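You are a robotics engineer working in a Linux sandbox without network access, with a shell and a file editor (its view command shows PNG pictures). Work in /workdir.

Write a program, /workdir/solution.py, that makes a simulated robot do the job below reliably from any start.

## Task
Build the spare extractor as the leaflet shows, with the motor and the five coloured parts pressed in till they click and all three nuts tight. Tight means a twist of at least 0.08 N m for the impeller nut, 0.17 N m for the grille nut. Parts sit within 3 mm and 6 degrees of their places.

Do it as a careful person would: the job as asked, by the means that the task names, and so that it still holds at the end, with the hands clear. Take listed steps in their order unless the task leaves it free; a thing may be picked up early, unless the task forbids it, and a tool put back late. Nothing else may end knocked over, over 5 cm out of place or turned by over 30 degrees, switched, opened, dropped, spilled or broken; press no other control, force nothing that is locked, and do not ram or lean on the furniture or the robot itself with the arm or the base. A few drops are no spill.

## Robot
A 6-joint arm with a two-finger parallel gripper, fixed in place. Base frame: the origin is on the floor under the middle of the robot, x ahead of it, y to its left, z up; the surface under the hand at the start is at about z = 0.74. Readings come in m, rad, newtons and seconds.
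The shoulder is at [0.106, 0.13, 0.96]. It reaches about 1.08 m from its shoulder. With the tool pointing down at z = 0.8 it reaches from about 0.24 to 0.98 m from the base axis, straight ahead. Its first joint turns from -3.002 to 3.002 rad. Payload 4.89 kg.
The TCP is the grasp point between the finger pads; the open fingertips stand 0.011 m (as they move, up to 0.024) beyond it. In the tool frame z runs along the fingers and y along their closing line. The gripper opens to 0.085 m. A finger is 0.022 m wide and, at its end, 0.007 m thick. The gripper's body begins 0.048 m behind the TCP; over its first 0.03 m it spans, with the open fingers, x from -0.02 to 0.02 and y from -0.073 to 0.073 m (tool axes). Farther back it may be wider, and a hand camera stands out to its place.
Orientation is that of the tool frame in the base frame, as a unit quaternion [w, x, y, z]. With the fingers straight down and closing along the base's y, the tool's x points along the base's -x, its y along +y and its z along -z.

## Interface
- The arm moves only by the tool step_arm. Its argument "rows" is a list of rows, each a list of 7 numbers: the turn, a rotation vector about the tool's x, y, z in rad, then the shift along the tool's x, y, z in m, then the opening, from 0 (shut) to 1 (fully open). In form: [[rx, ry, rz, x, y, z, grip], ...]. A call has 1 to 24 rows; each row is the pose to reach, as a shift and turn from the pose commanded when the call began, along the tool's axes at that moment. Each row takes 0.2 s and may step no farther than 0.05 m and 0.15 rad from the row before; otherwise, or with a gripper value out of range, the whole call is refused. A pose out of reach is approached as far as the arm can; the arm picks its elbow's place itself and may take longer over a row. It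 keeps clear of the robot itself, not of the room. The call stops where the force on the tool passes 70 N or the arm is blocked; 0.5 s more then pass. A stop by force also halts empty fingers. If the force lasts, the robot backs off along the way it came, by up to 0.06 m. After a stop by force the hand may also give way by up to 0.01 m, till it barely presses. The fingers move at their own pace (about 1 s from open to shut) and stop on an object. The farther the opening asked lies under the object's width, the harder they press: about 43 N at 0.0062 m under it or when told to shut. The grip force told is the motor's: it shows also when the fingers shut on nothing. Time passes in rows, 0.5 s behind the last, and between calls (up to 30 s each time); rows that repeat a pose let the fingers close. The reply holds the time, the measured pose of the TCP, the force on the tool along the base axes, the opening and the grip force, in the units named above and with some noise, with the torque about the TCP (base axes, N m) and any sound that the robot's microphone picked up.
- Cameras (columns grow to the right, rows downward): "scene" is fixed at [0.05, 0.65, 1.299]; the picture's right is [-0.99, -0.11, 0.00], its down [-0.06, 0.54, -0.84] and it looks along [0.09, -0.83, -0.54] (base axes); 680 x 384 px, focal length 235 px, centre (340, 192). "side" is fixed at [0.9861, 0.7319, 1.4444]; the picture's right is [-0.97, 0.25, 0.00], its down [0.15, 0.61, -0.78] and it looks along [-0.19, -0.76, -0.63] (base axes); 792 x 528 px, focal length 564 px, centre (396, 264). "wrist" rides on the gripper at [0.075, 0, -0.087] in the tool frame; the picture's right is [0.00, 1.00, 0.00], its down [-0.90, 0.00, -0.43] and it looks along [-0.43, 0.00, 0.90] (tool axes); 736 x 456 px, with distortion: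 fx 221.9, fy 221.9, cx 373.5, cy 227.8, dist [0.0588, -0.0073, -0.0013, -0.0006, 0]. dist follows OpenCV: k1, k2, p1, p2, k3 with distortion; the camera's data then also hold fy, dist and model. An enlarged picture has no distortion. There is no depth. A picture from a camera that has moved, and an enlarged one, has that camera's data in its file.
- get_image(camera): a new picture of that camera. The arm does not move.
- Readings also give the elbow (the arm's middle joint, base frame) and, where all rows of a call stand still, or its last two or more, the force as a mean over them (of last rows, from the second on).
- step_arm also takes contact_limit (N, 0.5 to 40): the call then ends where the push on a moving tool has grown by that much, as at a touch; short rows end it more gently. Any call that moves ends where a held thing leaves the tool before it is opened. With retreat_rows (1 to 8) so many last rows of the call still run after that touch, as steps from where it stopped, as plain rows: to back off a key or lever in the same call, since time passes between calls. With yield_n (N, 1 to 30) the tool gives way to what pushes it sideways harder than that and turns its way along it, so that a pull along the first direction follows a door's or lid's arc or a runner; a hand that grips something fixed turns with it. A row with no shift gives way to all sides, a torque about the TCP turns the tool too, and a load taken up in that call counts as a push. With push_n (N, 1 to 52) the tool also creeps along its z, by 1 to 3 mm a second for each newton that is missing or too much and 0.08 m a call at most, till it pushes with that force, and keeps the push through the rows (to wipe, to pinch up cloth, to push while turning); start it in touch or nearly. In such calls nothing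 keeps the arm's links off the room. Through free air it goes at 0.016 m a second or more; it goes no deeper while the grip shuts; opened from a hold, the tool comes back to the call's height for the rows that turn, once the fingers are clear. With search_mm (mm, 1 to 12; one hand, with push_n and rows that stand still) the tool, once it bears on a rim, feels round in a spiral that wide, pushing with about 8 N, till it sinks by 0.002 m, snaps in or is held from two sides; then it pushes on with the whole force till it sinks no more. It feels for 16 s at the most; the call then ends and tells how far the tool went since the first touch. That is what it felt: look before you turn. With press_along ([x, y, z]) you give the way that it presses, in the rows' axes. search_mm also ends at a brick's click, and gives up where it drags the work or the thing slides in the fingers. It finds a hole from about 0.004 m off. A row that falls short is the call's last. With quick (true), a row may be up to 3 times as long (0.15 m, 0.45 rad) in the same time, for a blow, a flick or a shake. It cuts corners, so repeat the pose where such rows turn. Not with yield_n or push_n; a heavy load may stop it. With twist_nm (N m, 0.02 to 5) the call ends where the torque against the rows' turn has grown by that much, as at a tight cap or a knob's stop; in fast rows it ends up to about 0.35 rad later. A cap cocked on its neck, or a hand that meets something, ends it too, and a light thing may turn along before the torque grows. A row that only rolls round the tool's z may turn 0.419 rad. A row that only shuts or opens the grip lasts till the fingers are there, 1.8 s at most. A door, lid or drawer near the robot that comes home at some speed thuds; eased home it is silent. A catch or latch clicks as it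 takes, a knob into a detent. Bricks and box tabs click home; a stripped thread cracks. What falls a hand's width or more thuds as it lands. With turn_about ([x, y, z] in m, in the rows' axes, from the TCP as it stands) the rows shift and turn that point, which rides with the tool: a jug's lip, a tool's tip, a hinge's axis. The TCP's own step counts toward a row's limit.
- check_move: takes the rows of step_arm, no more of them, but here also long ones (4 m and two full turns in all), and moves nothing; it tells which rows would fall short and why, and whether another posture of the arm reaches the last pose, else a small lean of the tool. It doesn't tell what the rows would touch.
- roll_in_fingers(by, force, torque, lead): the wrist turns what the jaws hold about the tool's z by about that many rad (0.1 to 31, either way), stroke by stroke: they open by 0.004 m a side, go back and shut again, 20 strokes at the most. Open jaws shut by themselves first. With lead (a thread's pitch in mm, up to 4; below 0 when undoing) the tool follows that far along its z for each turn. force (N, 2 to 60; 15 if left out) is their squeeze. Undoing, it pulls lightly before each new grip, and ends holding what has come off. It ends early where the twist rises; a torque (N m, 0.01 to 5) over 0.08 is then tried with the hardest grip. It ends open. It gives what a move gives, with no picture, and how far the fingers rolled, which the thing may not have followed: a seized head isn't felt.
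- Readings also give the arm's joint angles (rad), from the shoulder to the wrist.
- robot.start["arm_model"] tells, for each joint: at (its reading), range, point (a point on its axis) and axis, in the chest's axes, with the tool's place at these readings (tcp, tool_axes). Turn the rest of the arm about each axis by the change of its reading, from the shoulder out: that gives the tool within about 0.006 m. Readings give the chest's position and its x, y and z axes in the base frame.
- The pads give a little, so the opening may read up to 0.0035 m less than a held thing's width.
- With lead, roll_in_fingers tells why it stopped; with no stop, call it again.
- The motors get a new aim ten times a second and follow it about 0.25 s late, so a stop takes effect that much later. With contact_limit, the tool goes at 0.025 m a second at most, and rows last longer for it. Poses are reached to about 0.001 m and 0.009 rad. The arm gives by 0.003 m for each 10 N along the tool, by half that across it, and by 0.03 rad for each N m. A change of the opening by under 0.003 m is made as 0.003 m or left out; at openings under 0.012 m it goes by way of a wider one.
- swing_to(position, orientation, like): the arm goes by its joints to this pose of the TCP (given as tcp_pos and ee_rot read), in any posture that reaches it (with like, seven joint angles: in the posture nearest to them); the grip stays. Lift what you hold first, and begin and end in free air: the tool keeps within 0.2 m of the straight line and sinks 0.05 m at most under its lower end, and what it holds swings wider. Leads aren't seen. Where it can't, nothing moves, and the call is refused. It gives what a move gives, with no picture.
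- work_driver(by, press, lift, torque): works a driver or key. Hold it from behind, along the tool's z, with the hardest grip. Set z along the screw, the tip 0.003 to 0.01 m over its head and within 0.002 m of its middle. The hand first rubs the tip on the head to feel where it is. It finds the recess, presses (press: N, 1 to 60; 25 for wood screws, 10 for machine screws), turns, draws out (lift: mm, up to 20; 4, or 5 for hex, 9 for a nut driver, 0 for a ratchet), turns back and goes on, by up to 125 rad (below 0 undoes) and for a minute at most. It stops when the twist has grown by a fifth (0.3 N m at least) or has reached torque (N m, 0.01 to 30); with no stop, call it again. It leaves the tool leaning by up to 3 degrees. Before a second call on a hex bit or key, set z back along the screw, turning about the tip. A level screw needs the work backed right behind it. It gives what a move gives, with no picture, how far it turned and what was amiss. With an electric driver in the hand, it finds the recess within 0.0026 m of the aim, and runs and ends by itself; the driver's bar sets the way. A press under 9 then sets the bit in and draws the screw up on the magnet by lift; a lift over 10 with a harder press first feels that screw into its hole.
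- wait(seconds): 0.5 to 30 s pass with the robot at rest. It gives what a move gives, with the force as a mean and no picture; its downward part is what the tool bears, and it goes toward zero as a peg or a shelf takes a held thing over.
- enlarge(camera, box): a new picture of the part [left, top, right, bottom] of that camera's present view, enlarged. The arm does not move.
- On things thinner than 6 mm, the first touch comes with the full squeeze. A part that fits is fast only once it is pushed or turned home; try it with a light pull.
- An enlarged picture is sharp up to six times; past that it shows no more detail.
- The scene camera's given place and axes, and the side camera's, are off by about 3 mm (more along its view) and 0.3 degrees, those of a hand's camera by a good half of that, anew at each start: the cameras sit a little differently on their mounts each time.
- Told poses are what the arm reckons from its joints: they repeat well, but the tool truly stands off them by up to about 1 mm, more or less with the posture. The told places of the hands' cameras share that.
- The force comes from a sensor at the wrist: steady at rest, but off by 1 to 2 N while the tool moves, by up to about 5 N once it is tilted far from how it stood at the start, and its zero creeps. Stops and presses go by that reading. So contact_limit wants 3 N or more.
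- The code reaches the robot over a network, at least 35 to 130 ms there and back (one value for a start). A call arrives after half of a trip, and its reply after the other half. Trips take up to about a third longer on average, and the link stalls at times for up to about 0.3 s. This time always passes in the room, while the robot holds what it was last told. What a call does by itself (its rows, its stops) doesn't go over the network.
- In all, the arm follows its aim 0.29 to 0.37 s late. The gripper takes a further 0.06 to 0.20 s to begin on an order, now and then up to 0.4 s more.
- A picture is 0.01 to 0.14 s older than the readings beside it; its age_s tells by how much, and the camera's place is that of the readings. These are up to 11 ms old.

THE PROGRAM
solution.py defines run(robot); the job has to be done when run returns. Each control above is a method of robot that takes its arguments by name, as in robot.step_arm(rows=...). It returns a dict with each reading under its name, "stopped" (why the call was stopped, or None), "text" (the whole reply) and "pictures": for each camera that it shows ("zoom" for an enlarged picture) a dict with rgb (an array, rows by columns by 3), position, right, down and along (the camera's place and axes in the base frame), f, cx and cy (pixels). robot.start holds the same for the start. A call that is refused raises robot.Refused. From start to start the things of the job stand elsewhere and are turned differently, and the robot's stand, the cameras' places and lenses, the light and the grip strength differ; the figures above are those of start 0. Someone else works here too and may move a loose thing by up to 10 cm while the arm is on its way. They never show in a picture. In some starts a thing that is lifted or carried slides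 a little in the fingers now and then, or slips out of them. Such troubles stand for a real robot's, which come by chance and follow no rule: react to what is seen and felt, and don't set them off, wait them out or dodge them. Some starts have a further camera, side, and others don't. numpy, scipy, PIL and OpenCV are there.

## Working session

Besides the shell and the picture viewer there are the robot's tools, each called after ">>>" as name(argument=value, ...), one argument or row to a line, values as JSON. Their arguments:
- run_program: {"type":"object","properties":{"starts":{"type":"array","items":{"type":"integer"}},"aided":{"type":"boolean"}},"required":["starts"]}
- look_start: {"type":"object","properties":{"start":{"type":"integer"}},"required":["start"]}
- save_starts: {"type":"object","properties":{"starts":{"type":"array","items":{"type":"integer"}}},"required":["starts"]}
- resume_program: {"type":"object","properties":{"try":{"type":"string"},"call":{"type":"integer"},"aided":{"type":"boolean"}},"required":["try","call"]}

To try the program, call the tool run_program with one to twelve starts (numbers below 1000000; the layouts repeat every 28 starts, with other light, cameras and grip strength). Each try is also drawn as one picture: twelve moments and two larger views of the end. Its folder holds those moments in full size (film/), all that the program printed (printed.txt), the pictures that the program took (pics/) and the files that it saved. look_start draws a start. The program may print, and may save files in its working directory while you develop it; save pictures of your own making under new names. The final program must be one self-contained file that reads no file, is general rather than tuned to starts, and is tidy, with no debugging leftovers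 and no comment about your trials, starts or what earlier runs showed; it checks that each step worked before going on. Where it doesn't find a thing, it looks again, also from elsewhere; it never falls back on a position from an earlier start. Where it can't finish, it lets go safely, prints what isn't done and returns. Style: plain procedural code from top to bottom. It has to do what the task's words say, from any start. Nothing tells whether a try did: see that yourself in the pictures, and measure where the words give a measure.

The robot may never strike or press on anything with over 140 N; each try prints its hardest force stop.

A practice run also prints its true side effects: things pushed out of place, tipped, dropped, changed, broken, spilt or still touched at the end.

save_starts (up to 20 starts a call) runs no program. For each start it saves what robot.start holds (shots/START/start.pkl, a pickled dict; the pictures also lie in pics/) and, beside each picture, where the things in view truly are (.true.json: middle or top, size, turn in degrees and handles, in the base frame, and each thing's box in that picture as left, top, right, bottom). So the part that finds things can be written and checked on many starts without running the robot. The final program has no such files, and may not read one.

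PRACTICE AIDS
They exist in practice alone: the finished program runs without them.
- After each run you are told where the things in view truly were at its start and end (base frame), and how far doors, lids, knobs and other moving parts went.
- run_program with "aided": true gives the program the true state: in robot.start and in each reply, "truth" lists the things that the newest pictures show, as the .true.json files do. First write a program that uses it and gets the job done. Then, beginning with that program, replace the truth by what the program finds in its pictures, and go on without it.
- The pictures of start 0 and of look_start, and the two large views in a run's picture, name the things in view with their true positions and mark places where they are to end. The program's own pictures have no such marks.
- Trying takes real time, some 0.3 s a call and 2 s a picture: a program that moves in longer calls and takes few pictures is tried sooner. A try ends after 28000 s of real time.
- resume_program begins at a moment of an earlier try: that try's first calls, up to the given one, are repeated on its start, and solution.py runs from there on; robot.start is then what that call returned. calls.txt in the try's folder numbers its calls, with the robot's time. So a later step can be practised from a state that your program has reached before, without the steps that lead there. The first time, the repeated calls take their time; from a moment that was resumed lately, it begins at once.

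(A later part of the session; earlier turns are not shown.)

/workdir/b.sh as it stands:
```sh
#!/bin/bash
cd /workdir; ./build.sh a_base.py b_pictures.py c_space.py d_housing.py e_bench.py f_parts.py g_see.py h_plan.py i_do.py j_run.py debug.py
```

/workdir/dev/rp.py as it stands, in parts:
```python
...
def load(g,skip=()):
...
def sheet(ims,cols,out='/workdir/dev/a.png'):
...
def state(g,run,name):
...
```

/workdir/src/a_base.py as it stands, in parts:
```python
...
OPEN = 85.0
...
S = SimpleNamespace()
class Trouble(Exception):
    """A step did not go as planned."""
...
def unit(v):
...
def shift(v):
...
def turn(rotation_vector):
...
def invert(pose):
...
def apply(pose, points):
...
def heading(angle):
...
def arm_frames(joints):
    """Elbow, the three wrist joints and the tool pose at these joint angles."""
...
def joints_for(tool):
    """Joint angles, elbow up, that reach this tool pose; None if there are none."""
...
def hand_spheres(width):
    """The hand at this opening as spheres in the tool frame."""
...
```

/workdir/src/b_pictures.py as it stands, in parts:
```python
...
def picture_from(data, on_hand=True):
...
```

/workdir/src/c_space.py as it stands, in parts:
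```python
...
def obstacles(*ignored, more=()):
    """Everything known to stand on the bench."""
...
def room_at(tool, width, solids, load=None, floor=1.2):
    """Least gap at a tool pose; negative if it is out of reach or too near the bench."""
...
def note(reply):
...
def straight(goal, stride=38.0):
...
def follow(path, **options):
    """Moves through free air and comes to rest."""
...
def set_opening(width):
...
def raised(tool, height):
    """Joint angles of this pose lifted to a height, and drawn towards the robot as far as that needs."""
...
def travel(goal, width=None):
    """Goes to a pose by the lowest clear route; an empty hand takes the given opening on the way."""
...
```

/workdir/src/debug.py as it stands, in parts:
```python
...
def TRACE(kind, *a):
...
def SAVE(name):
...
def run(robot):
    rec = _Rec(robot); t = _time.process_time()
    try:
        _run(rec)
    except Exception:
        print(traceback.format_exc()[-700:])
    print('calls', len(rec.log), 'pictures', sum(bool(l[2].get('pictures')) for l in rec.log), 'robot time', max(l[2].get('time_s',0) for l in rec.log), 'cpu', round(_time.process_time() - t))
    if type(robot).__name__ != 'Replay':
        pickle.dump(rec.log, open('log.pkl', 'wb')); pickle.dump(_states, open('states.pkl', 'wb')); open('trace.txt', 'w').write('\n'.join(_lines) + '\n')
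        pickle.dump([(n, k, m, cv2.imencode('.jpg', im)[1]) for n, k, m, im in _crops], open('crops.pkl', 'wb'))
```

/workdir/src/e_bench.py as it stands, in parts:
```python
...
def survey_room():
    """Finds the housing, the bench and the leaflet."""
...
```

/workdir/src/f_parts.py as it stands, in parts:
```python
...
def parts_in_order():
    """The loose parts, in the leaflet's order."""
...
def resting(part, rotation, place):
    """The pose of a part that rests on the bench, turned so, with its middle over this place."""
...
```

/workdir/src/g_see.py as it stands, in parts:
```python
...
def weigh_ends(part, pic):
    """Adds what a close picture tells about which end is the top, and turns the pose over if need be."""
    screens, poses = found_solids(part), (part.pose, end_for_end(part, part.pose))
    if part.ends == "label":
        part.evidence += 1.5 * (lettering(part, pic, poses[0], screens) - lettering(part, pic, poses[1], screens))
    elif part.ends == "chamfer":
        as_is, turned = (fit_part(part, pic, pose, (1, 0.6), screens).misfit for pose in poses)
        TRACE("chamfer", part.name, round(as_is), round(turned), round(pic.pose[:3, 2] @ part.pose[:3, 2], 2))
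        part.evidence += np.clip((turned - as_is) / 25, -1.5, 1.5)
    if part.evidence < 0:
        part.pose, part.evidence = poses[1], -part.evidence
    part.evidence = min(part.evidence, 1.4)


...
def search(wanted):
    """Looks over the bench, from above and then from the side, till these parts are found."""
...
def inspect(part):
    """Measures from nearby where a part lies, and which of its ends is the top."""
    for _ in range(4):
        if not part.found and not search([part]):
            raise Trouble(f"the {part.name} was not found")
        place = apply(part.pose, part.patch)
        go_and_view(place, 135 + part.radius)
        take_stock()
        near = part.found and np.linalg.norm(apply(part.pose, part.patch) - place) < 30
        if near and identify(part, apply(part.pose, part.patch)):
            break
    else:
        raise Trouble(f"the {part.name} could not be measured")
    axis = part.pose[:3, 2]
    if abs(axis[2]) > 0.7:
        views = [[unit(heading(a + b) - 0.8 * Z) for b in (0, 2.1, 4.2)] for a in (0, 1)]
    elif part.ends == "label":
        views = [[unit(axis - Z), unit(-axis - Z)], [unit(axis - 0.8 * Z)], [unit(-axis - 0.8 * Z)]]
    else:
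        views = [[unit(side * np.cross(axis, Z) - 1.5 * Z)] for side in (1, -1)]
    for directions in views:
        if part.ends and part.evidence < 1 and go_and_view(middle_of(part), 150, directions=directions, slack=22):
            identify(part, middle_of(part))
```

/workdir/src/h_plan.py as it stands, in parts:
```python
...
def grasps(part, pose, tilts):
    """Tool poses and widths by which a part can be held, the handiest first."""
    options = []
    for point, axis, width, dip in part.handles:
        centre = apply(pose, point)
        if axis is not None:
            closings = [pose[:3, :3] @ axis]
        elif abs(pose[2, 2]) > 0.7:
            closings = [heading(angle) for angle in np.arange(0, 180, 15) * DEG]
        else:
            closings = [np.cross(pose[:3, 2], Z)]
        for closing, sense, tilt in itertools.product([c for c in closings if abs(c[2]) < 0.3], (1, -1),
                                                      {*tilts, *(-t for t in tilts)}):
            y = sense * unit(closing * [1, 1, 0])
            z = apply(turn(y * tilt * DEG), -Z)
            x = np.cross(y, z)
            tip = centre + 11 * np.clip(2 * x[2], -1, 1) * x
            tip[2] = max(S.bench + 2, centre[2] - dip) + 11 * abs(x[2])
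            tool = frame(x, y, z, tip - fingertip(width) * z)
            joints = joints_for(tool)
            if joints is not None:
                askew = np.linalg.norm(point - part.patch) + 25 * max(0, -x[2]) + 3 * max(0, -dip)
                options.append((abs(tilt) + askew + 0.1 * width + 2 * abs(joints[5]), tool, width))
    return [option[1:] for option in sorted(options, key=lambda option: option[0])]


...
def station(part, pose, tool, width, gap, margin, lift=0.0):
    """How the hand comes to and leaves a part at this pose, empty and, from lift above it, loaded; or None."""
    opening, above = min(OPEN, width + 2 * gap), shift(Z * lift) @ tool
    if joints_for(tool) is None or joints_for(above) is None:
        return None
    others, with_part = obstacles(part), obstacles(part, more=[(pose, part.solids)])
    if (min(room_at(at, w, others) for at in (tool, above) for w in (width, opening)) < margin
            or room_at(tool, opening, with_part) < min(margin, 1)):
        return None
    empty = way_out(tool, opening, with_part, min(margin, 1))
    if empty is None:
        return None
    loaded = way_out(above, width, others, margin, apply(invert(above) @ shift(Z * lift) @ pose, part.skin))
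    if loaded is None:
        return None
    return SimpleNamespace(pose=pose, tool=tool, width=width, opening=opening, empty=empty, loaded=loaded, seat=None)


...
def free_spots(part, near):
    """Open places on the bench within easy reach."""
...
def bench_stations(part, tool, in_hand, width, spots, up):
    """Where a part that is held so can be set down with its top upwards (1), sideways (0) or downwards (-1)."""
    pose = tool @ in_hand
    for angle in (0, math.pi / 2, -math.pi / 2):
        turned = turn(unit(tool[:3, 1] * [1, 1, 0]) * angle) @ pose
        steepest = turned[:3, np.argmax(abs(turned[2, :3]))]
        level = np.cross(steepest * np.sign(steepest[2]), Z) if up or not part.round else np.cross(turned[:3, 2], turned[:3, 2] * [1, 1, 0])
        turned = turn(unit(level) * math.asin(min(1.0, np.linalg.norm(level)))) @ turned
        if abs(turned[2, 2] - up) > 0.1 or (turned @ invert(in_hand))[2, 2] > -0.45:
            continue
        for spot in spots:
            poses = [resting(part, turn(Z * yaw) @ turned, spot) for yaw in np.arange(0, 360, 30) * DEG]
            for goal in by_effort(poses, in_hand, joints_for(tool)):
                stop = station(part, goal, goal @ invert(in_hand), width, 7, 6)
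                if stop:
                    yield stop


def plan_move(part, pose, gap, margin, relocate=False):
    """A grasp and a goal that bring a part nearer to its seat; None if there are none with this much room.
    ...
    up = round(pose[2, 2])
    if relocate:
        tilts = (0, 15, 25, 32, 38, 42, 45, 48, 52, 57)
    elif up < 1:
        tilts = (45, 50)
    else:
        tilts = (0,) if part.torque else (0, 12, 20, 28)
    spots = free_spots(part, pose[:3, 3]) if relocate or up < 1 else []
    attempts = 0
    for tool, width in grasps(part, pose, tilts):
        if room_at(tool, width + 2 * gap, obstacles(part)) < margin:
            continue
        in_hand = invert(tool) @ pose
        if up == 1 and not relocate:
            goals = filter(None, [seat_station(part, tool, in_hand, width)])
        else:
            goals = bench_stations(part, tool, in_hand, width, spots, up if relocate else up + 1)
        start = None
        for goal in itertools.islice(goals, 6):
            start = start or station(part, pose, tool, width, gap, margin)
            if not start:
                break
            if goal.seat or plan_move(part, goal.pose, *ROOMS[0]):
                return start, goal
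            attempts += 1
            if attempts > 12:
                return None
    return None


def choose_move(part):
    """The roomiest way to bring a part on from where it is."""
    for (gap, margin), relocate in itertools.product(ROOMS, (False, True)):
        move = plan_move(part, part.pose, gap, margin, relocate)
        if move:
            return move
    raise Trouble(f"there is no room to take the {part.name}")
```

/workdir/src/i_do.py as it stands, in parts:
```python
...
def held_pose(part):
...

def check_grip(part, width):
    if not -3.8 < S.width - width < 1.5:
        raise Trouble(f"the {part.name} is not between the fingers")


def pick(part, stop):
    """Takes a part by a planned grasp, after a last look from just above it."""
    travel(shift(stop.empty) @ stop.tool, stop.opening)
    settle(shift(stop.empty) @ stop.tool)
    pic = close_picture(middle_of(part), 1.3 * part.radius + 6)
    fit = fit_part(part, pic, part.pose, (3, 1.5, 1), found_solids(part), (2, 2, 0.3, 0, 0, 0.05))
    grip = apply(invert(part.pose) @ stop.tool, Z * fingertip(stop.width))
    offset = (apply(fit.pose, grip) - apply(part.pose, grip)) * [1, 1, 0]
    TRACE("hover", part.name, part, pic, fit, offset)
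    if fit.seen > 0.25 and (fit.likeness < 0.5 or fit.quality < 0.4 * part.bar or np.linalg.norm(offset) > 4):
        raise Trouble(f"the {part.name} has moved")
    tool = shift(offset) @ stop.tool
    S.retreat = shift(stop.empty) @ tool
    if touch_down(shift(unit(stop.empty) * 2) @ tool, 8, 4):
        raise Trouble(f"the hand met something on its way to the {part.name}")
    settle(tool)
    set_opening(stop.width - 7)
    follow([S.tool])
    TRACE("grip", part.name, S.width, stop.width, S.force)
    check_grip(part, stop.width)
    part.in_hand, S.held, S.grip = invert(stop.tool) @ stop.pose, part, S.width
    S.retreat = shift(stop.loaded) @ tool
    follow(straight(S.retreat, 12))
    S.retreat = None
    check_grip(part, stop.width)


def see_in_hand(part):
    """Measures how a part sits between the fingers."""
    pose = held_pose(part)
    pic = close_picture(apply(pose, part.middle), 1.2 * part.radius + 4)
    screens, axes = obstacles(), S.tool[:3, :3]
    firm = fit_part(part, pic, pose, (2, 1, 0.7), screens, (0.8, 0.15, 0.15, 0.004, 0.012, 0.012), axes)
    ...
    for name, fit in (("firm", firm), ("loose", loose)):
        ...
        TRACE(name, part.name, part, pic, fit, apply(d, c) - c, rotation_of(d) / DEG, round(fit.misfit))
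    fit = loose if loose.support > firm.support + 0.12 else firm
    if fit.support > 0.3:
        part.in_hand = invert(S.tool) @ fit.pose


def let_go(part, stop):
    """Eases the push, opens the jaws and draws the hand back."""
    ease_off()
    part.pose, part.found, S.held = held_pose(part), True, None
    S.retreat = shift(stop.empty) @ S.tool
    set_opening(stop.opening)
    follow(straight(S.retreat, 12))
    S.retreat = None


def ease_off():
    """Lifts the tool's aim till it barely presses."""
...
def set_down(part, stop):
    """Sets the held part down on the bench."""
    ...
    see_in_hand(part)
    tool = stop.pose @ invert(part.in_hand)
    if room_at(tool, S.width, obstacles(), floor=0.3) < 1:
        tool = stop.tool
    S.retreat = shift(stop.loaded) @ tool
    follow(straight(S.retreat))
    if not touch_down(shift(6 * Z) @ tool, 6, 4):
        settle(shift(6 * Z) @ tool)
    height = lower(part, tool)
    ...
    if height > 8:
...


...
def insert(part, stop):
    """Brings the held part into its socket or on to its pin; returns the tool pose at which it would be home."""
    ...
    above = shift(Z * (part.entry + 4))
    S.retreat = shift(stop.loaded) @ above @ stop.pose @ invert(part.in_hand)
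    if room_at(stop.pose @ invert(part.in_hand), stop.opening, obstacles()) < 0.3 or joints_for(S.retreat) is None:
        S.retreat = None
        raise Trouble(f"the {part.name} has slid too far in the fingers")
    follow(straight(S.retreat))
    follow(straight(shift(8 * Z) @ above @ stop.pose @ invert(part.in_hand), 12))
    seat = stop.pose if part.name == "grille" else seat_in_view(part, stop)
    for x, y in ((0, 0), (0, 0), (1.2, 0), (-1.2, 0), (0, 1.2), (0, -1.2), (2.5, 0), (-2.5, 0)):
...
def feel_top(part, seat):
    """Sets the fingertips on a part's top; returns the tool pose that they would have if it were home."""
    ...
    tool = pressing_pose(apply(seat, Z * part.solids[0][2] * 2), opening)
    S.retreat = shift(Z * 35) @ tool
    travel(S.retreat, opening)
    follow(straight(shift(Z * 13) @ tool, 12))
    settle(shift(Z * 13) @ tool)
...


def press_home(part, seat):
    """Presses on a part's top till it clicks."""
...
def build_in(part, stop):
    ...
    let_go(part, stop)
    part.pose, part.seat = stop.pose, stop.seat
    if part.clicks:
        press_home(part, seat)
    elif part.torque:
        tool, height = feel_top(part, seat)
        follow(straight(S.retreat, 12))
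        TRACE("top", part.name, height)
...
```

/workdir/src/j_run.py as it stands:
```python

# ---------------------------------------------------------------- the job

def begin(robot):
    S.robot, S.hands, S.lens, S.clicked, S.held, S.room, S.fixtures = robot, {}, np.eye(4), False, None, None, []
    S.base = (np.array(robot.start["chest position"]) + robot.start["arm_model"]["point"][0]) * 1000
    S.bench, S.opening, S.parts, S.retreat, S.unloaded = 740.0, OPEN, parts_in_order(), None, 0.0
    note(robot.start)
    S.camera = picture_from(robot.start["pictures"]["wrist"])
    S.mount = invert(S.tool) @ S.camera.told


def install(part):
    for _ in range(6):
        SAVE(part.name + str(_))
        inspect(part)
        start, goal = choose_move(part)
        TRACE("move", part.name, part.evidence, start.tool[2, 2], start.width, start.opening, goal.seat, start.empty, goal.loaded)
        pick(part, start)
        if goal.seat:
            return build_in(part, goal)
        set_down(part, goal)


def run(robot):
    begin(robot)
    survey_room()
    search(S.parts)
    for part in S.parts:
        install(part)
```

```bash
cd /workdir; grep -E 'lamp' runs/020_start10/trace.txt | head -8 | cut -c1-170;  grep -E 'lamp|capac' runs/020_start5/trace.txt | cut -c1-170; cat > /tmp/t3.py <<'E'
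import sys; sys.path.insert(0,'/workdir/dev'); import rp, numpy as np, cv2
ims=[]
for run,calls in (('020_start10',(299,306,316,328,331,333)),):
    L=rp.log(run)
    for c in calls:
        while not L[c][2].get('pictures'): c-=1
        im=cv2.imread(list(L[c][2]['pictures'].values())[0]['file']); h,w=im.shape[:2]
        ims.append(cv2.resize(im[:, (w-h)//2:(w+h)//2],(456,456)))
rp.sheet(ims,3)
E
python /tmp/t3.py
```

```text
29 identify pilot lamp q 0.97 sup 0.98 like 0.99 out 0.00 seen 1.00 up -0.00 grain 0.22 err [ 0.35  0.29 -0.11] 0.45
29 chamfer pilot lamp 25 49 0.13
300 identify pilot lamp q 0.96 sup 0.96 like 1.00 out 0.00 seen 1.00 up 0.00 grain 0.14 err [-0.41  0.15 -0.11] 0.45
300 chamfer pilot lamp 47 70 -0.18
300 move pilot lamp 1.40 -0.71 13.60 27.60 None [ 0.  0. 32.] [ 0.  0. 32.]
306 hover pilot lamp q 0.90 sup 0.91 like 0.99 out 0.00 seen 1.00 up -0.00 grain 0.13 err [-0.62 -0.1  -0.1 ] [ 0.21  0.24 -0.  ]
313 grip pilot lamp 13.60 13.60 [ 0.8  0.1 -0.1]
316 firm pilot lamp q 0.65 sup 0.69 like 0.94 out 0.00 seen 1.00 up 1.00 grain 0.10 err [ 1.37 -0.21  0.09] [ 0.67 -0.25  0.02] [ 0.01 -0.04 -0.  ] 93
29 identify capacitor q 0.97 sup 0.97 like 1.00 out 0.00 seen 1.00 up 0.00 grain 0.23 err [ 1.32  0.31 -0.51] 0.45
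29 chamfer capacitor 35 44 0.11
36 identify pilot lamp q 0.95 sup 0.95 like 1.00 out 0.00 seen 1.00 up -0.00 grain 0.25 err [-0.62  1.21 -0.51] 0.45
36 chamfer pilot lamp 38 27 -0.30
337 identify pilot lamp q 0.91 sup 0.91 like 1.00 out 0.00 seen 1.00 up 0.00 grain 0.14 err [ 0.27  1.2  -0.51] 0.45
337 chamfer pilot lamp 55 75 0.22
337 move pilot lamp 1.26 -0.71 13.60 27.60 None [ 0.  0. 32.] [ 0.  0. 32.]
343 hover pilot lamp q 0.91 sup 0.91 like 1.00 out 0.00 seen 1.00 up -0.00 grain 0.13 err [ 0.38  0.31 -0.52] [-0.12  0.89  0.  ]
350 grip pilot lamp 14.00 13.60 [0.7 0.4 0.5]
354 firm pilot lamp q 0.71 sup 0.73 like 0.97 out 0.00 seen 1.00 up 1.00 grain 0.10 err [ 0.42 -0.64 -0.39] [ 0.8  -0.18  0.03] [ 0.    0.04 -0.  ] 82
354 loose pilot lamp q 0.72 sup 0.75 like 0.97 out 0.00 seen 1.00 up 1.00 grain 0.10 err [ 0.45 -0.06 -0.24] [ 0.51 -0.36  0.52] [ 0.08 -1.22  0.14] 73
361 setdown pilot lamp -0.48
366 identify pilot lamp q 0.81 sup 0.81 like 1.00 out 0.00 seen 1.00 up 1.00 grain 0.15 err [ 0.26  0.55 -1.22] 0.45
366 chamfer pilot lamp 79 72 -0.90
368 identify pilot lamp q 0.89 sup 0.89 like 1.00 out 0.00 seen 1.00 up 1.00 grain 0.14 err [ 0.84  0.84 -1.22] 0.45
368 chamfer pilot lamp 85 87 -0.80
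368 move pilot lamp 1.05 -1.00 13.60 27.60 (0, -75, 0) [ 0.  0. 32.] [ 0.  0. 32.]
374 hover pilot lamp q 0.90 sup 0.90 like 1.00 out 0.00 seen 1.00 up 1.00 grain 0.13 err [ 0.78  0.59 -1.52] [0.06 0.24 0.  ]
381 grip pilot lamp 14.00 13.60 [-0.6 -0.3  0.3]
384 firm pilot lamp q 0.75 sup 0.80 like 0.94 out 0.00 seen 1.00 up 1.00 grain 0.11 err [ 0.12  0.71 -0.71] [ 0.4  -0.05 -0.  ] [0.03 0.02 0.02] 64
384 loose pilot lamp q 0.84 sup 0.89 like 0.94 out 0.00 seen 1.00 up 1.00 grain 0.11 err [ 0.84  0.31 -1.88] [ 1.22 -0.15 -1.16] [ 0.01 -1.15 -0.  ] 35
387 seat pilot lamp sup 0.71 share 0.28 [-0.32 -0.28  0.07]
388 firm pilot lamp q 0.69 sup 0.74 like 0.93 out 0.00 seen 1.00 up 1.00 grain 0.11 err [ 0.56  0.45 -1.62] [ 0.06 -0.07 -0.01] [0.05 0.07 0.01] 80
388 loose pilot lamp q 0.80 sup 0.86 like 0.93 out 0.00 seen 1.00 up 1.00 grain 0.10 err [ 3.46 -1.44 -6.55] [ 3.5  -0.26 -4.96] [ 0.05 -4.5   0.07] 59
394 insert pilot lamp 0 0 7.63 0.13 [-0.37  0.73] [-4.4  2.6 17.7]
406 top pilot lamp -0.37 True
407 pressed pilot lamp -0.37 True
410 identify capacitor q 0.98 sup 0.98 like 1.00 out 0.00 seen 1.00 up 0.00 grain 0.15 err [ 0.33  0.89 -0.51] 0.45
410 chamfer capacitor 40 25 0.36
412 identify capacitor q 0.98 sup 0.98 like 1.00 out 0.00 seen 1.00 up -0.00 grain 0.14 err [ 0.17  1.05 -0.51] 0.45
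412 chamfer capacitor 19 41 -0.03
412 move capacitor 1.14 -0.71 19.60 33.60 None [ 0.  0. 32.] [ 0.  0. 32.]
418 hover capacitor q 0.82 sup 0.82 like 1.00 out 0.00 seen 1.00 up -0.00 grain 0.13 err [ 0.49  0.24 -0.52] [-0.32  0.81  0.  ]
425 grip capacitor 19.60 19.60 [ 1.3 -0.2  2.7]
429 firm capacitor q 0.71 sup 0.73 like 0.98 out 0.00 seen 1.00 up 1.00 grain 0.11 err [ 0.56 -0.62 -0.15] [ 0.79 -0.24  0.09] [-0.    0.46  0.02] 101
429 loose capacitor q 0.82 sup 0.84 like 0.98 out 0.00 seen 1.00 up 1.00 grain 0.11 err [0.52 0.54 0.11] [ 0.17 -0.51  1.07] [ 0.   -0.34  0.43] 73
436 setdown capacitor 0.00
441 identify capacitor q 0.74 sup 0.74 like 1.00 out 0.00 seen 1.00 up 1.00 grain 0.17 err [ 0.61  0.79 -1.22] 0.45
441 chamfer capacitor 113 92 -0.90
443 identify capacitor q 0.88 sup 0.88 like 1.00 out 0.00 seen 1.00 up 1.00 grain 0.15 err [ 0.98  0.88 -1.22] 0.45
443 chamfer capacitor 95 62 -0.80
```

View /workdir/dev/a.png

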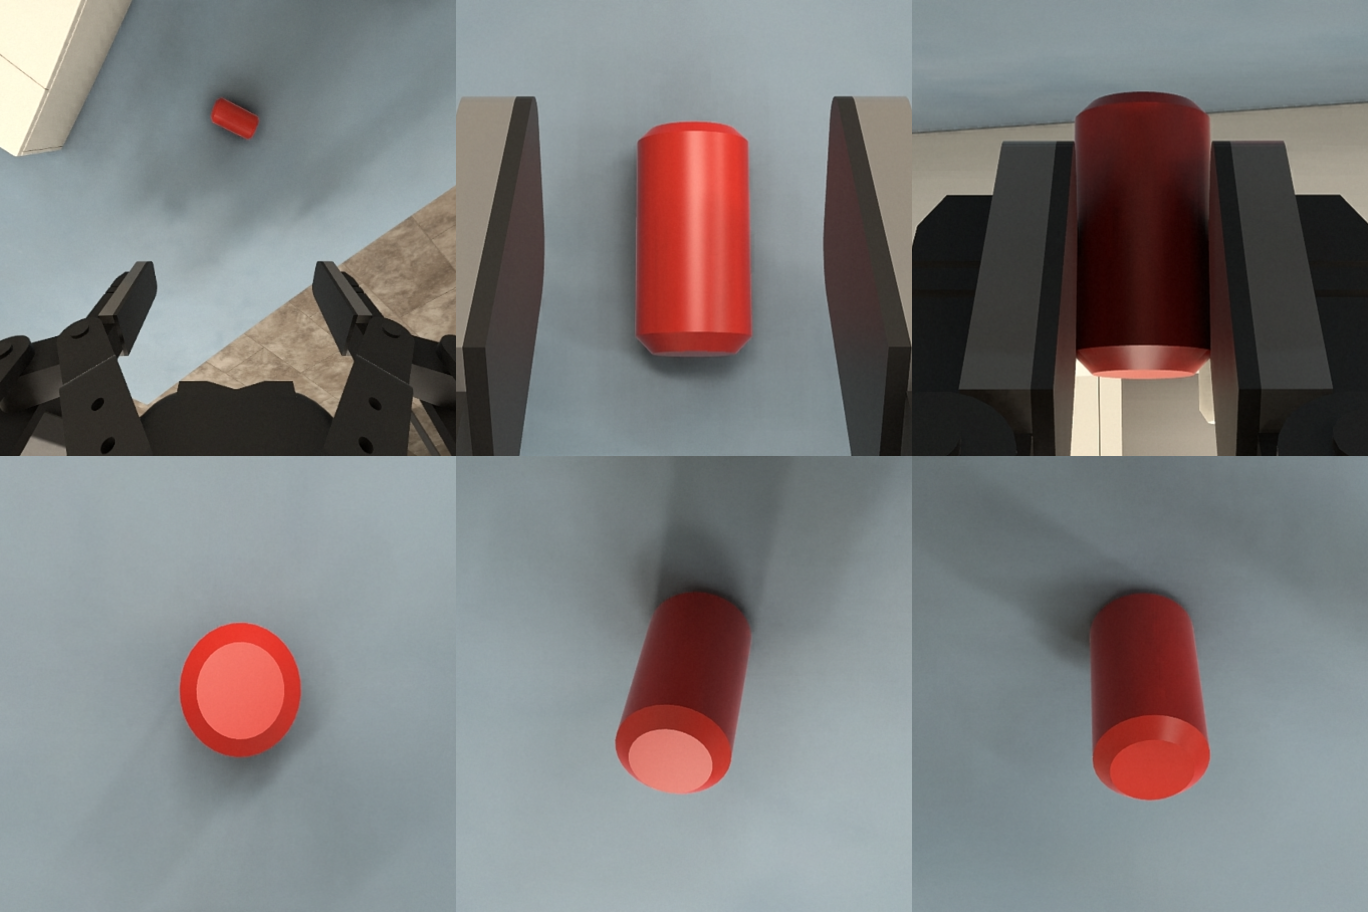

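```bash
cd /workdir; grep -E 'push|insert|top |pressed|HEARD|STOPP|seat ' runs/020_start5/trace.txt | cut -c1-150; python - <<'E'
import sys; sys.path.insert(0,'/workdir/dev'); import rp
L=rp.log('020_start5')
for c in range(250,259):
    n,kw,r=L[c]; print(c,n,{k:(len(v) if k=='rows' else v) for k,v in kw.items()},r['time_s'],r.get('tcp_pos'),r.get('ft_force'),r['text'].partition('elbow')[2][-230:].replace('\n',' | ')[-130:])
E
```

```text
127 seat terminal block sup 0.62 share 0.09 [0.24 0.73 0.01]
134 push 18 [95.62 -4.55 41.08] [-4.3  1.7 16.8] None
134 insert terminal block 0 0 8.56 3.46 [-0.47  0.63] [-4.3  1.7 16.8]
147 top terminal block 3.98 False
148 HEARD : snap
148 push 20 [99.62 -8.45 52.58] [-1.2  0.9 15.7] None
152 pressed terminal block -0.22 True
234 seat humidity sensor sup 0.83 share 0.13 [ 0.35 -0.37  0.  ]
241 push 18 [-97.48   1.65  41.08] [-4.5  2.2 16.6] None
241 insert humidity sensor 0 0 6.98 4.18 [-0.16 -0.19] [-4.5  2.2 16.6]
253 top humidity sensor 4.30 False
254 push 20 [-96.58   0.65  54.18] [-2.4  0.3 20.3] None
255 STOPPED stopped in row 3: the force on the tool passed its limit at 70 N (the readings are from after the stop); the commanded pose is now the mea
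255 HEARD : snap
255 push 30 [-97.08   1.15  50.68] [0.3 0.  1.1] stopped in row 3: the force on the tool passed its limit at 70 N (the readings are from after the sto
256 pressed humidity sensor -0.00 True
308 seat timer sup 0.85 share 0.11 [-0.2  -0.22 -0.02]
315 push 18 [-2.98 96.25 42.48] [-4.5  1.3 18. ] None
315 insert timer 0 0 8.25 5.45 [-0.62 -0.15] [-4.5  1.3 18. ]
327 top timer 4.62 False
328 push 20 [-2.78 96.05 54.88] [-4.4 -0.6 19.5] None
329 HEARD : snap
329 push 30 [-3.08 95.95 50.38] [-6.8  0.9 29.2] None
334 pressed timer -0.28 True
387 seat pilot lamp sup 0.71 share 0.28 [-0.32 -0.28  0.07]
394 HEARD : snap
394 push 18 [-53.08  53.55  37.18] [-4.4  2.6 17.7] None
394 insert pilot lamp 0 0 7.63 0.13 [-0.37  0.73] [-4.4  2.6 17.7]
406 top pilot lamp -0.37 True
407 pressed pilot lamp -0.37 True
250 step_arm {'rows': 3} 426.0 [0.7722, -0.3036, 0.8635] [-0.2, -1.3, 0.4]  z of: [4.363, -1.571] | chest position: [-0.0001, -0.0, 0.9601] | chest axes: [[1.0, 0.0, 0.0], [0.0, 1.0, 0.0], [0.0, 0.0, 1.0]]
251 step_arm {'rows': 3} 427.3 [0.7722, -0.3036, 0.8635] [-0.5, -1.1, 0.0]  z of: [4.363, -1.571] | chest position: [-0.0001, -0.0, 0.9601] | chest axes: [[1.0, 0.0, 0.0], [0.0, 1.0, 0.0], [0.0, 0.0, 1.0]]
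252 step_arm {'rows': 3} 428.7 [0.7723, -0.3035, 0.8634] [-0.6, -0.2, 0.2]  z of: [4.363, -1.571] | chest position: [-0.0001, -0.0, 0.9601] | chest axes: [[1.0, 0.0, 0.0], [0.0, 1.0, 0.0], [0.0, 0.0, 1.0]]
253 step_arm {'rows': 16, 'contact_limit': 4} 431.8 [0.7719, -0.304, 0.8547] [-0.2, -0.6, 0.9] the force on the tool changed by as much as was asked; the commanded pose now lies on the row's line, as far along as the tool got
254 step_arm {'rows': 6, 'push_n': 20, 'press_along': [-0.002157309486858523, -0.005231175323421317, 0.9999839902821013]} 433.7 [0.7728, -0.3043, 0.8539] [-2.4, 0.3, 20.3] 1.571] | chest position: [-0.0006, 0.0002, 0.9601] | chest axes: [[1.0, 0.0, 0.0006], [0.0, 1.0, -0.0002], [-0.0006, 0.0002, 1.0]]
255 step_arm {'rows': 6, 'push_n': 30, 'press_along': [-0.0018471341403621822, -0.0007684718417108103, 0.9999979987712454]} 434.8 [0.7723, -0.3038, 0.8504] [0.3, 0.0, 1.1]  the force on the tool passed its limit at 70 N (the readings are from after the stop); the commanded pose is now the measured one
256 step_arm {'rows': 5} 436.6 [0.7719, -0.3039, 0.8851] [-0.1, -0.8, -0.1] : [-0.0001, -0.0, 0.9601] | chest axes: [[1.0, 0.0, 0.0], [0.0, 1.0, 0.0], [0.0, 0.0, 1.0]] | stops so far: 1, the hardest at 70 N
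257 step_arm {'rows': 7} 438.8 [0.6572, -0.3575, 0.8256] [0.0, -0.1, 0.5] : [-0.0001, -0.0, 0.9601] | chest axes: [[1.0, 0.0, 0.0], [0.0, 1.0, 0.0], [0.0, 0.0, 1.0]] | stops so far: 1, the hardest at 70 NTraceback (most recent call last):
  File "<stdin>", line 4, in <module>
KeyError: 'time_s'
```

```bash
cd /workdir; cat > dev/ed.py <<'E'
def sub(f,a,b,n=1):
    f='/workdir/src/'+f if '/' not in f else f
    s=open(f).read(); assert s.count(a)>=1,(f,a); open(f,'w').write(s.replace(a,b) if n==0 else s.replace(a,b,n))
E
python - <<'E'
import sys; sys.path.insert(0,'/workdir/dev'); from ed import sub
f='g_see.py'
sub(f,'''    elif part.ends == "chamfer":
''','''    elif part.ends == "chamfer" and abs(part.pose[2, 2]) < 0.5:
''')
sub(f,'''        views = [[unit(heading(a + b) - 0.8 * Z) for b in (0, 2.1, 4.2)] for a in (0, 1)]
    elif''','''        views = [[-Z]] if part.ends == "label" else []
    elif''')
f='h_plan.py'
sub(f,'''            tip = centre + 11 * np.clip(2 * x[2], -1, 1) * x
            tip[2] = max(S.bench + 2, centre[2] - dip) + 11 * abs(x[2])
''','''            if pose[2, 2] < -0.7 and tilt:
                tip = centre + unit(z * [1, 1, 0]) * (min(part.skin.max(0)) - 2.5) - 11 * np.sign(x[2]) * x
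            else:
                tip = centre + 11 * np.clip(2 * x[2], -1, 1) * x
                tip[2] = max(S.bench + 2, centre[2] - dip) + 11 * abs(x[2])
''')
sub(f,'''    opening, above = min(OPEN, width + 2 * gap), shift(Z * lift) @ tool
''','''    opening, above = min(OPEN, width + 2 * gap), shift(Z * lift) @ tool
    S.patience -= 1
''')
sub(f,'''        if abs(turned[2, 2] - up) > 0.1 or (turned @ invert(in_hand))[2, 2] > -0.45:
            continue
''','''        there, hand = resting(part, turned, Z) @ invert(in_hand), hand_spheres(width)
        if abs(turned[2, 2] - up) > 0.1 or there[2, 2] > -0.45 or min(apply(there, hand[:, :3])[:, 2] - hand[:, 3]) < S.bench + 1.2:
            continue
''')
sub(f,'''                stop = station(part, goal, goal @ invert(in_hand), width, 7, 6)
''','''                stop = S.patience > 0 and station(part, goal, goal @ invert(in_hand), width, 7, 6)
''')
sub(f,'''    attempts = 0
    for tool, width in grasps(part, pose, tilts):
        if room_at(tool, width + 2 * gap, obstacles(part)) < margin:
            continue
''','''    others = obstacles(part)
    for tool, width in grasps(part, pose, tilts):
        if S.patience <= 0 or room_at(tool, width + 2 * gap, others) < margin:
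            continue
''')
sub(f,'''            attempts += 1
            if attempts > 12:
                return None
''','')
sub(f,'''        move = plan_move(part, part.pose, gap, margin, relocate)
''','''        S.patience = 400
        move = plan_move(part, part.pose, gap, margin, relocate)
''')
f='i_do.py'
sub(f,'''    fit = loose if loose.support > firm.support + 0.12 else firm
''','''    fit = loose if loose.misfit < 0.6 * firm.misfit - 15 else firm
''')
sub(f,'''    S.retreat = shift(stop.empty) @ tool
    if touch_down''','''    S.retreat, S.release = [shift(stop.empty) @ tool], stop.opening
    if touch_down''')
sub(f,'''    S.retreat = shift(stop.loaded) @ tool
    follow(straight(S.retreat, 12))
    S.retreat = None
    check_grip''','''    S.retreat = [shift(stop.loaded) @ tool]
    back_off()
    check_grip''')
sub(f,'''    ease_off()
    part.pose, part.found, S.held = held_pose(part), True, None
    S.retreat = shift(stop.empty) @ S.tool
    set_opening(stop.opening)
    follow(straight(S.retreat, 12))
    S.retreat = None
''','''    ease_off()
    part.pose, part.found, S.held = held_pose(part), True, None
    S.retreat, S.release = [shift(stop.empty) @ S.tool], stop.opening
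    set_opening(stop.opening)
    back_off()
''')
sub(f,'''def check_grip(''','''def back_off():
    """Goes back the way that leads into free air."""
    while S.retreat:
        follow(straight(S.retreat[0], 12))
        S.retreat.pop(0)


def check_grip(''')
sub(f,'''    S.retreat = shift(stop.loaded) @ tool
    follow(straight(S.retreat))
    if not''','''    S.retreat, S.release = [shift(stop.loaded) @ tool], stop.opening
    follow(straight(S.retreat[0]))
    if not''')
sub(f,'''    S.retreat = shift(stop.loaded) @ above @ stop.pose @ invert(part.in_hand)
    if room_at(stop.pose @ invert(part.in_hand), stop.opening, obstacles()) < 0.3 or joints_for(S.retreat) is None:
        S.retreat = None
        raise Trouble(f"the {part.name} has slid too far in the fingers")
    follow(straight(S.retreat))
    follow(straight(shift(8 * Z) @ above @ stop.pose @ invert(part.in_hand), 12))
''','''    tool = stop.pose @ invert(part.in_hand)
    if room_at(tool, stop.opening, obstacles()) < 0.3 or joints_for(shift(stop.loaded) @ above @ tool) is None:
        raise Trouble(f"the {part.name} has slid too far in the fingers")
    follow(straight(shift(stop.loaded) @ above @ tool))
    S.retreat, S.release = [above @ tool, shift(stop.loaded) @ above @ tool], stop.opening
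    follow(straight(shift(unit(stop.loaded) * 8) @ above @ tool, 12))
''')
sub(f,'''    S.retreat = shift(Z * 35) @ tool
    travel(S.retreat, opening)
''','''    travel(shift(Z * 35) @ tool, opening)
    S.retreat, S.release = [shift(Z * 35) @ tool], opening
''')
sub(f,'''    follow(straight(S.retreat, 12))
    S.retreat = None
    TRACE("pressed"''','''    back_off()
    TRACE("pressed"''')
sub(f,'''        follow(straight(S.retreat, 12))
        TRACE("top"''','''        back_off()
        TRACE("top"''')
sub(f,'''    part.pose, part.seat = stop.pose, stop.seat
    if part.clicks:
        press_home(part, seat)
    elif part.torque:
        tool, height = feel_top(part, seat)
''','''    part.pose, part.seat = seat, stop.seat


def make_sure(part):
    """Presses a part home that has to click, and feels whether a nut is down."""
    if part.clicks:
        press_home(part, part.pose)
    elif part.torque:
        tool, height = feel_top(part, part.pose)
''')
open('/workdir/src/j_run.py','w').write('''

# ---------------------------------------------------------------- the job

def begin(robot):
    S.robot, S.hands, S.lens, S.clicked, S.held, S.room, S.fixtures = robot, {}, np.eye(4), False, None, None, []
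    S.base = (np.array(robot.start["chest position"]) + robot.start["arm_model"]["point"][0]) * 1000
    S.bench, S.opening, S.parts, S.retreat, S.unloaded = 740.0, OPEN, parts_in_order(), [], 0.0
    note(robot.start)
    S.camera = picture_from(robot.start["pictures"]["wrist"])
    S.mount = invert(S.tool) @ S.camera.told


def recover():
    """Gets the hand empty and into free air after a step has failed."""
    part = S.held
    if part is not None and S.width < S.grip - 1.5:
        part.pose, part.found, part.evidence, S.held = resting(part, np.eye(4), S.tool[:3, 3]), False, 0.0, None
    if S.retreat:
        ease_off()
        if S.held is None:
            set_opening(S.release)
        back_off()
    if S.held is not None:
        S.patience, spots = 400, free_spots(part, S.tool[:3, 3])
        stop = next(bench_stations(part, S.tool, part.in_hand, S.grip, spots, round(held_pose(part)[2, 2])), None)
        if stop is None:
            raise Trouble(f"there is no room to set the {part.name} down")
        set_down(part, stop)


def install(part):
    """Brings a part from where it lies into its seat; returns whether that worked."""
    setbacks = 0
    for _ in range(16):
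        try:
            recover()
            SAVE(part.name + str(_))
            if part.seat is None:
                inspect(part)
                start, goal = choose_move(part)
                TRACE("move", part.name, part.evidence, start.tool[2, 2], start.width, start.opening, goal.seat, start.empty, goal.loaded)
                pick(part, start)
                (build_in if goal.seat else set_down)(part, goal)
            if part.seat is not None:
                make_sure(part)
                return True
        except Trouble as trouble:
            print(trouble)
            TRACE("TROUBLE", trouble)
            setbacks += 1
            if setbacks > 3:
                break
    return False


def run(robot):
    begin(robot)
    survey_room()
    search(S.parts)
    for part in S.parts:
        if not install(part):
            print("Not done:", part.name)
            break
    else:
        print("done")
    travel(arm_frames(raised(S.tool, S.bench + 300))[-1])
''')
sub('debug.py',"print(traceback.format_exc()[-700:])","print(traceback.format_exc()[-500:])")
E
./b.sh; cat > /tmp/t2.py <<'E'
import sys,time; sys.path.insert(0,'/workdir/dev'); import rp, numpy as np
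g={}; rp.load(g); globals().update(g)
for i in (0,1,3,4):
    rp.state(g,'019_start5','inspected'); old=S.parts; S.parts=parts_in_order()
    for k,(a,b) in enumerate(zip(S.parts,old)): a.pose,a.found=b.pose,b.found
    part=S.parts[i]; part.pose=resting(part,turn(X*np.pi),free_spots(part,part.pose[:3,3])[0]); t=time.time()
    for k in range(4):
        a,b=choose_move(part); part.pose=b.pose; print(round(b.pose[2,2]),round(np.degrees(np.arccos(-a.tool[2,2]))),a.width,b.seat,end=' | ')
        if b.seat: break
    print(time.time()-t)
E
python /tmp/t2.py; time python dev/plan_test.py 019_start{1,5,9,15,20} | grep -c FAIL
```

```text
1718 /workdir/solution.py
0 45 16.0 None | 1 45 16.0 None | 1 20 40.0 (-64, 72, 0) | 0.33461546897888184
0 45 18.0 None | 1 45 18.0 None | 1 0 26.0 (68, -70, 0) | 0.23545169830322266
0 45 13.600000000000001 None | 1 45 13.600000000000001 None | 1 0 13.600000000000001 (0, -75, 0) | 0.4258697032928467
0 45 19.6 None | 1 45 19.6 None | 1 0 19.6 (68, 68, 0) | 0.42197608947753906
0
real	0m10.041s
user	0m10.031s
sys	0m0.216s
```

>>> run_program(
  starts=[10,5],
  aided=true,
)

```text
start 10: the program ran to its end; ended at 1073 s after 705 calls; force stops 0; side effects: fn wheel is still touched; picture: runs/021_start10/film.png
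truly, at the start (base frame, m): inlet ring middle [0.703, -0.231, 0.754], turned -35.0 degrees; fan impeller middle [0.611, 0.025, 0.752], turned -106.0 degrees; fan grille middle [0.591, 0.601, 0.766], turned -87.0 degrees; timer module middle [0.636, -0.086, 0.751], turned -57.0 degrees; humidity sensor middle [0.348, -0.059, 0.749], turned 144.0 degrees; terminal block middle [0.342, 0.062, 0.748], turned -57.0 degrees; motor capacitor middle [0.57, 0.428, 0.75], turned 16.0 degrees; pilot lamp middle [0.422, 0.598, 0.747], turned -70.0 degrees; fan motor middle [0.494, 0.033, 0.76], turned -151.0 degrees; impeller nut middle [0.405, 0.486, 0.746], turned 42.0 degrees; grille nut middle [0.682, 0.235, 0.747], turned 171.0 degrees; grille nut middle [0.419, 0.027, 0.747], turned -38.0 degrees
truly, at the end (base frame, m): inlet ring middle [0.531, 0.2, 0.813], turned 25.0 degrees; fan impeller middle [0.529, 0.199, 1.01], turned -122.0 degrees; fan grille middle [0.591, 0.601, 0.766], turned -87.0 degrees; timer module middle [0.46, 0.266, 0.812], turned 90.0 degrees; humidity sensor middle [0.46, 0.132, 0.813], turned 90.0 degrees; terminal block middle [0.602, 0.264, 0.812], turned 90.0 degrees; motor capacitor middle [0.598, 0.132, 0.812], turned 151.0 degrees; pilot lamp middle [0.455, 0.2, 0.813], turned 143.0 degrees; fan motor middle [0.53, 0.2, 0.8], turned 131.0 degrees; impeller nut middle [0.405, 0.486, 0.746], turned 42.0 degrees; grille nut middle [0.682, 0.235, 0.747], turned 171.0 degrees; grille nut middle [0.342, 0.082, 0.747], turned -39.0 degrees; extractor fan leaflet middle [0.855, 0.293, 0.873], turned -100.0 degrees
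the impeller does not go down
the impeller does not go down
the impeller does not go down
the impeller does not go down
Not done: impeller
calls 706 pictures 134 robot time 1073.1 cpu 41

start 5: the program ran to its end; ended at 1287 s after 777 calls; force stops 0; side effects: fn wheel is still touched; picture: runs/021_start5/film.png
truly, at the start (base frame, m): inlet ring middle [0.581, -0.565, 0.754], turned -112.0 degrees; fan impeller middle [0.706, -0.633, 0.752], turned -144.0 degrees; fan grille middle [1.117, -0.158, 0.766], turned -44.0 degrees; timer module middle [0.599, -0.405, 0.751], turned 13.0 degrees; humidity sensor middle [0.623, -0.456, 0.749], turned -146.0 degrees; terminal block middle [0.666, -0.379, 0.748], turned 124.0 degrees; motor capacitor middle [0.962, -0.047, 0.75], turned 15.0 degrees; pilot lamp middle [0.862, 0.001, 0.747], turned 45.0 degrees; fan motor middle [0.76, -0.441, 0.76], turned -75.0 degrees; impeller nut middle [0.572, -0.347, 0.746], turned 5.0 degrees; grille nut middle [0.829, -0.133, 0.747], turned 73.0 degrees; grille nut middle [0.668, -0.502, 0.747], turned -46.0 degrees
truly, at the end (base frame, m): inlet ring middle [0.87, -0.303, 0.813], turned -88.0 degrees; fan impeller middle [0.869, -0.305, 1.009], turned -111.0 degrees; fan grille middle [1.117, -0.158, 0.766], turned -44.0 degrees; timer module middle [0.867, -0.208, 0.812], turned 45.0 degrees; humidity sensor middle [0.772, -0.303, 0.813], turned 45.0 degrees; terminal block middle [0.966, -0.31, 0.812], turned -135.0 degrees; motor capacitor middle [0.87, -0.4, 0.812], turned 113.0 degrees; pilot lamp middle [0.817, -0.251, 0.813], turned 111.0 degrees; fan motor middle [0.87, -0.304, 0.8], turned 111.0 degrees; impeller nut middle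 [0.572, -0.347, 0.746], turned 5.0 degrees; grille nut middle [0.829, -0.133, 0.747], turned 73.0 degrees; grille nut middle [0.668, -0.502, 0.747], turned -46.0 degrees; extractor fan leaflet middle [1.059, -0.567, 0.873], turned -141.0 degrees
the impeller does not go down
the impeller does not go down
the impeller does not go down
the impeller does not go down
Not done: impeller
calls 778 pictures 136 robot time 1287.2 cpu 38
```

```bash
cd /workdir; for r in 021_start10 021_start5; do grep -E 'motor|ring|impeller|TROUB' runs/$r/trace.txt | grep -vE 'identify|nut' | sed -E 's/ (like|out|seen|up|grain) [-0-9.]+//g' | cut -c1-150 | head -34; done
```

```text
445 move motor 0.00 -0.71 40 54 None [ 0.  0. 32.] [ 0.  0. 32.]
451 hover motor q 0.48 sup 0.64 err [-0.53  0.64 -0.33] [ 0.38 -1.21  0.  ]
458 grip motor 39.70 40 [ 1.2 -0.4  0.9]
462 firm motor q 0.34 sup 0.67 err [-0.7  -2.09 -0.15] [ 1.82  0.25 -0.05] [-0.04 -0.48 -0.38] 191
462 loose motor q 0.33 sup 0.65 err [-0.87 -1.59  0.05] [1.61 0.42 0.44] [ 0.04 -0.38 -0.73] 208
466 setdown motor 0.16
471 move motor 0.00 -1.00 40 54 (0, 0, -39) [ 0.  0. 32.] [ 0.  0. 32.]
477 hover motor q 0.53 sup 0.65 err [ 0.41  0.65 -0.18] [-0.58 -0.01 -0.  ]
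484 grip motor 40.00 40 [0.6 0.6 0.8]
487 firm motor q 0.73 sup 0.74 err [ 0.07  0.   -0.78] [ 0.94 -0.22 -0.03] [ 0.05 -0.    0.33] 159
487 loose motor q 0.53 sup 0.56 err [-1.24 -0.    1.65] [-0.35 -0.26  2.4 ] [-0.02 -6.45  0.03] 227
490 seat motor sup 0.87 share 0.36 [-0.03 -0.29 -0.  ]
491 firm motor q 0.69 sup 0.70 err [-0.15  0.37 -0.81] [-0.12 -0.29 -0.03] [ 0.09 -0.09  0.48] 171
491 loose motor q 0.72 sup 0.73 err [ 0.08  0.53 -1.28] [ 0.11 -0.44 -0.51] [ 0.08 -0.12  0.21] 155
498 insert motor 0 0 1.80 1.40 [0.48 0.34] [-4.  -0.4 17.7]
509 top motor 1.44 False
514 pressed motor -0.16 True
517 move inlet ring 0.00 -1.00 4.50 18.50 (0, 0, 0) [ 0.  0. 32.] [ 0.  0. 32.]
523 hover inlet ring q 0.76 sup 0.80 err [ 0.49 -0.54 -0.23] [-0.69  0.76 -0.  ]
530 grip inlet ring 4.00 4.50 [0.7 0.6 0.2]
533 firm inlet ring q 0.75 sup 0.75 err [ 0.62 -0.88 -0.08] [-0.04 -0.99 -0.04] [ 0.1  -0.25  2.02] 198
533 loose inlet ring q 0.52 sup 0.56 err [ 0.73 -1.3   1.32] [-0.04 -0.56  1.37] [0.06 1.04 0.62] 322
536 seat inlet ring sup 0.80 share 0.40 [0.08 0.07 0.09]
537 firm inlet ring q 0.65 sup 0.73 err [ 0.07 -0.02  0.08] [ 0.04 -0.23 -0.15] [-0.02 -0.21  0.46] 203
537 loose inlet ring q 0.54 sup 0.59 err [ 0.25 -0.12  0.73] [ 0.19 -0.08  0.51] [0.12 2.03 0.1 ] 292
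542 insert inlet ring 0 0 -0.42 -0.42 [-0.15 -0.12] [ 0.7  0.5 -0.1]
543 seated inlet ring -0.52
549 move impeller 0.00 -1.00 36 50 (0, 0, 7) [ 0.  0. 32.] [ 0.  0. 32.]
555 hover impeller q 0.76 sup 0.76 err [ 0.04 -0.96 -0.37] [ 0.04  0.09 -0.  ]
562 grip impeller 36.00 36 [ 0.6  0.6 -0.1]
565 firm impeller q 0.66 sup 0.66 err [ 0.33 -1.44 -0.6 ] [-0.21 -0.22  0.03] [-0.01  0.63 -0.  ] 99
565 loose impeller q 0.75 sup 0.76 err [-1.02 -1.32  1.11] [-1.57 -0.39  1.73] [ 0.  -0.3  0. ] 74
568 seat impeller sup 0.87 share 0.42 [ 0.18  0.24 -0.03]
569 firm impeller q 0.77 sup 0.77 err [ 0.33 -1.2  -0.47] [0.11 0.01 0.03] [ 0.02  0.41 -0.  ] 70
481 move motor 0.00 -1.00 40 54 None [ 0.  0. 32.] [ 0.  0. 32.]
487 hover motor q 0.54 sup 0.66 err [ 0.45  0.78 -0.73] [ 0.33 -0.19  0.  ]
494 grip motor 39.20 40 [-0.3 -1.   0.6]
497 firm motor q 0.60 sup 0.70 err [ 0.23  0.35 -0.5 ] [-0.1  -0.3  -0.04] [ 0.08  0.06 -0.11] 162
497 loose motor q 0.65 sup 0.75 err [ 0.52  0.29 -0.94] [ 0.15 -0.47 -0.47] [ 0.03 -0.13 -0.13] 128
504 setdown motor 0.03
509 move motor 0.00 -0.71 40 54 None [ 0.  0. 32.] [ 0.  0. 32.]
515 hover motor q 0.48 sup 0.61 err [-0.01  1.31 -0.75] [ 0.61 -0.71  0.  ]
522 grip motor 39.60 40 [-1.9 -2.1 -0.3]
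526 firm motor q 0.36 sup 0.61 err [-0.18 -0.87 -0.36] [ 1.81 -0.24 -0.06] [ 0.06 -0.45  0.31] 219
526 loose motor q 0.35 sup 0.60 err [-0.08 -0.71 -0.24] [ 1.76 -0.29  0.15] [ 0.01 -0.75  0.28] 228
533 setdown motor -0.51
538 move motor 0.00 -1.00 40 54 (0, 0, -39) [ 0.  0. 32.] [ 0.  0. 32.]
544 hover motor q 0.58 sup 0.72 err [ 0.64  0.53 -0.57] [-0.19  0.26 -0.  ]
551 grip motor 40.00 40 [-1.1  0.7  0.8]
554 firm motor q 0.56 sup 0.66 err [ 0.78  0.72 -1.42] [ 1.   -0.39  0.03] [-0.05  0.09  0.63] 192
554 loose motor q 0.40 sup 0.55 err [-0.33  1.44  1.22] [-0.32 -0.44  2.66] [-0.05 -6.8   0.03] 213
557 seat motor sup 0.77 share 0.46 [-0.1  0.1  0. ]
558 firm motor q 0.45 sup 0.70 err [ 1.11  0.78 -1.62] [-0.02 -0.09 -0.01] [-0.01 -0.07  0.13] 173
558 loose motor q 0.45 sup 0.70 err [ 1.17  0.8  -1.68] [ 0.02 -0.14 -0.08] [-0.01 -0.1   0.03] 174
564 insert motor 0 0 25.01 24.01 [-1.    0.72] [-9.   2.7 15.7]
574 top motor 1.34 False
580 pressed motor -0.06 True
583 move inlet ring 0.00 -1.00 4.50 18.50 (0, 0, 0) [ 0.  0. 32.] [ 0.  0. 32.]
589 hover inlet ring q 0.68 sup 0.75 err [ 0.79  0.7  -0.61] [-0.99  0.28 -0.  ]
596 grip inlet ring 4.40 4.50 [-1.6 -1.5  0.1]
599 firm inlet ring q 0.58 sup 0.70 err [ 0.72  0.46 -0.57] [1.13 0.52 0.27] [-0.22  0.53 -1.05] 224
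599 loose inlet ring q 0.48 sup 0.48 err [ 0.85  0.35 -1.43] [ 1.28  0.59 -0.59] [-0.03  0.15 -0.64] 355
602 seat inlet ring sup 0.78 share 0.35 [ 0.13 -0.15 -0.06]
603 firm inlet ring q 0.60 sup 0.73 err [ 0.16  0.96 -0.65] [-0.14 -0.1   0.01] [-0.14  0.01  0.25] 213
603 loose inlet ring q 0.64 sup 0.70 err [ 0.16  0.87 -0.7 ] [-0.11 -0.   -0.05] [-0.08 -0.03  0.  ] 229
609 insert inlet ring 0 0 5.39 0.19 [1.77 1.84] [-4.1 -4.2  9.2]
610 seated inlet ring 0.19
617 move impeller 0.00 -1.00 36 50 (0, 0, 7) [ 0.  0. 32.] [ 0.  0. 32.]
```

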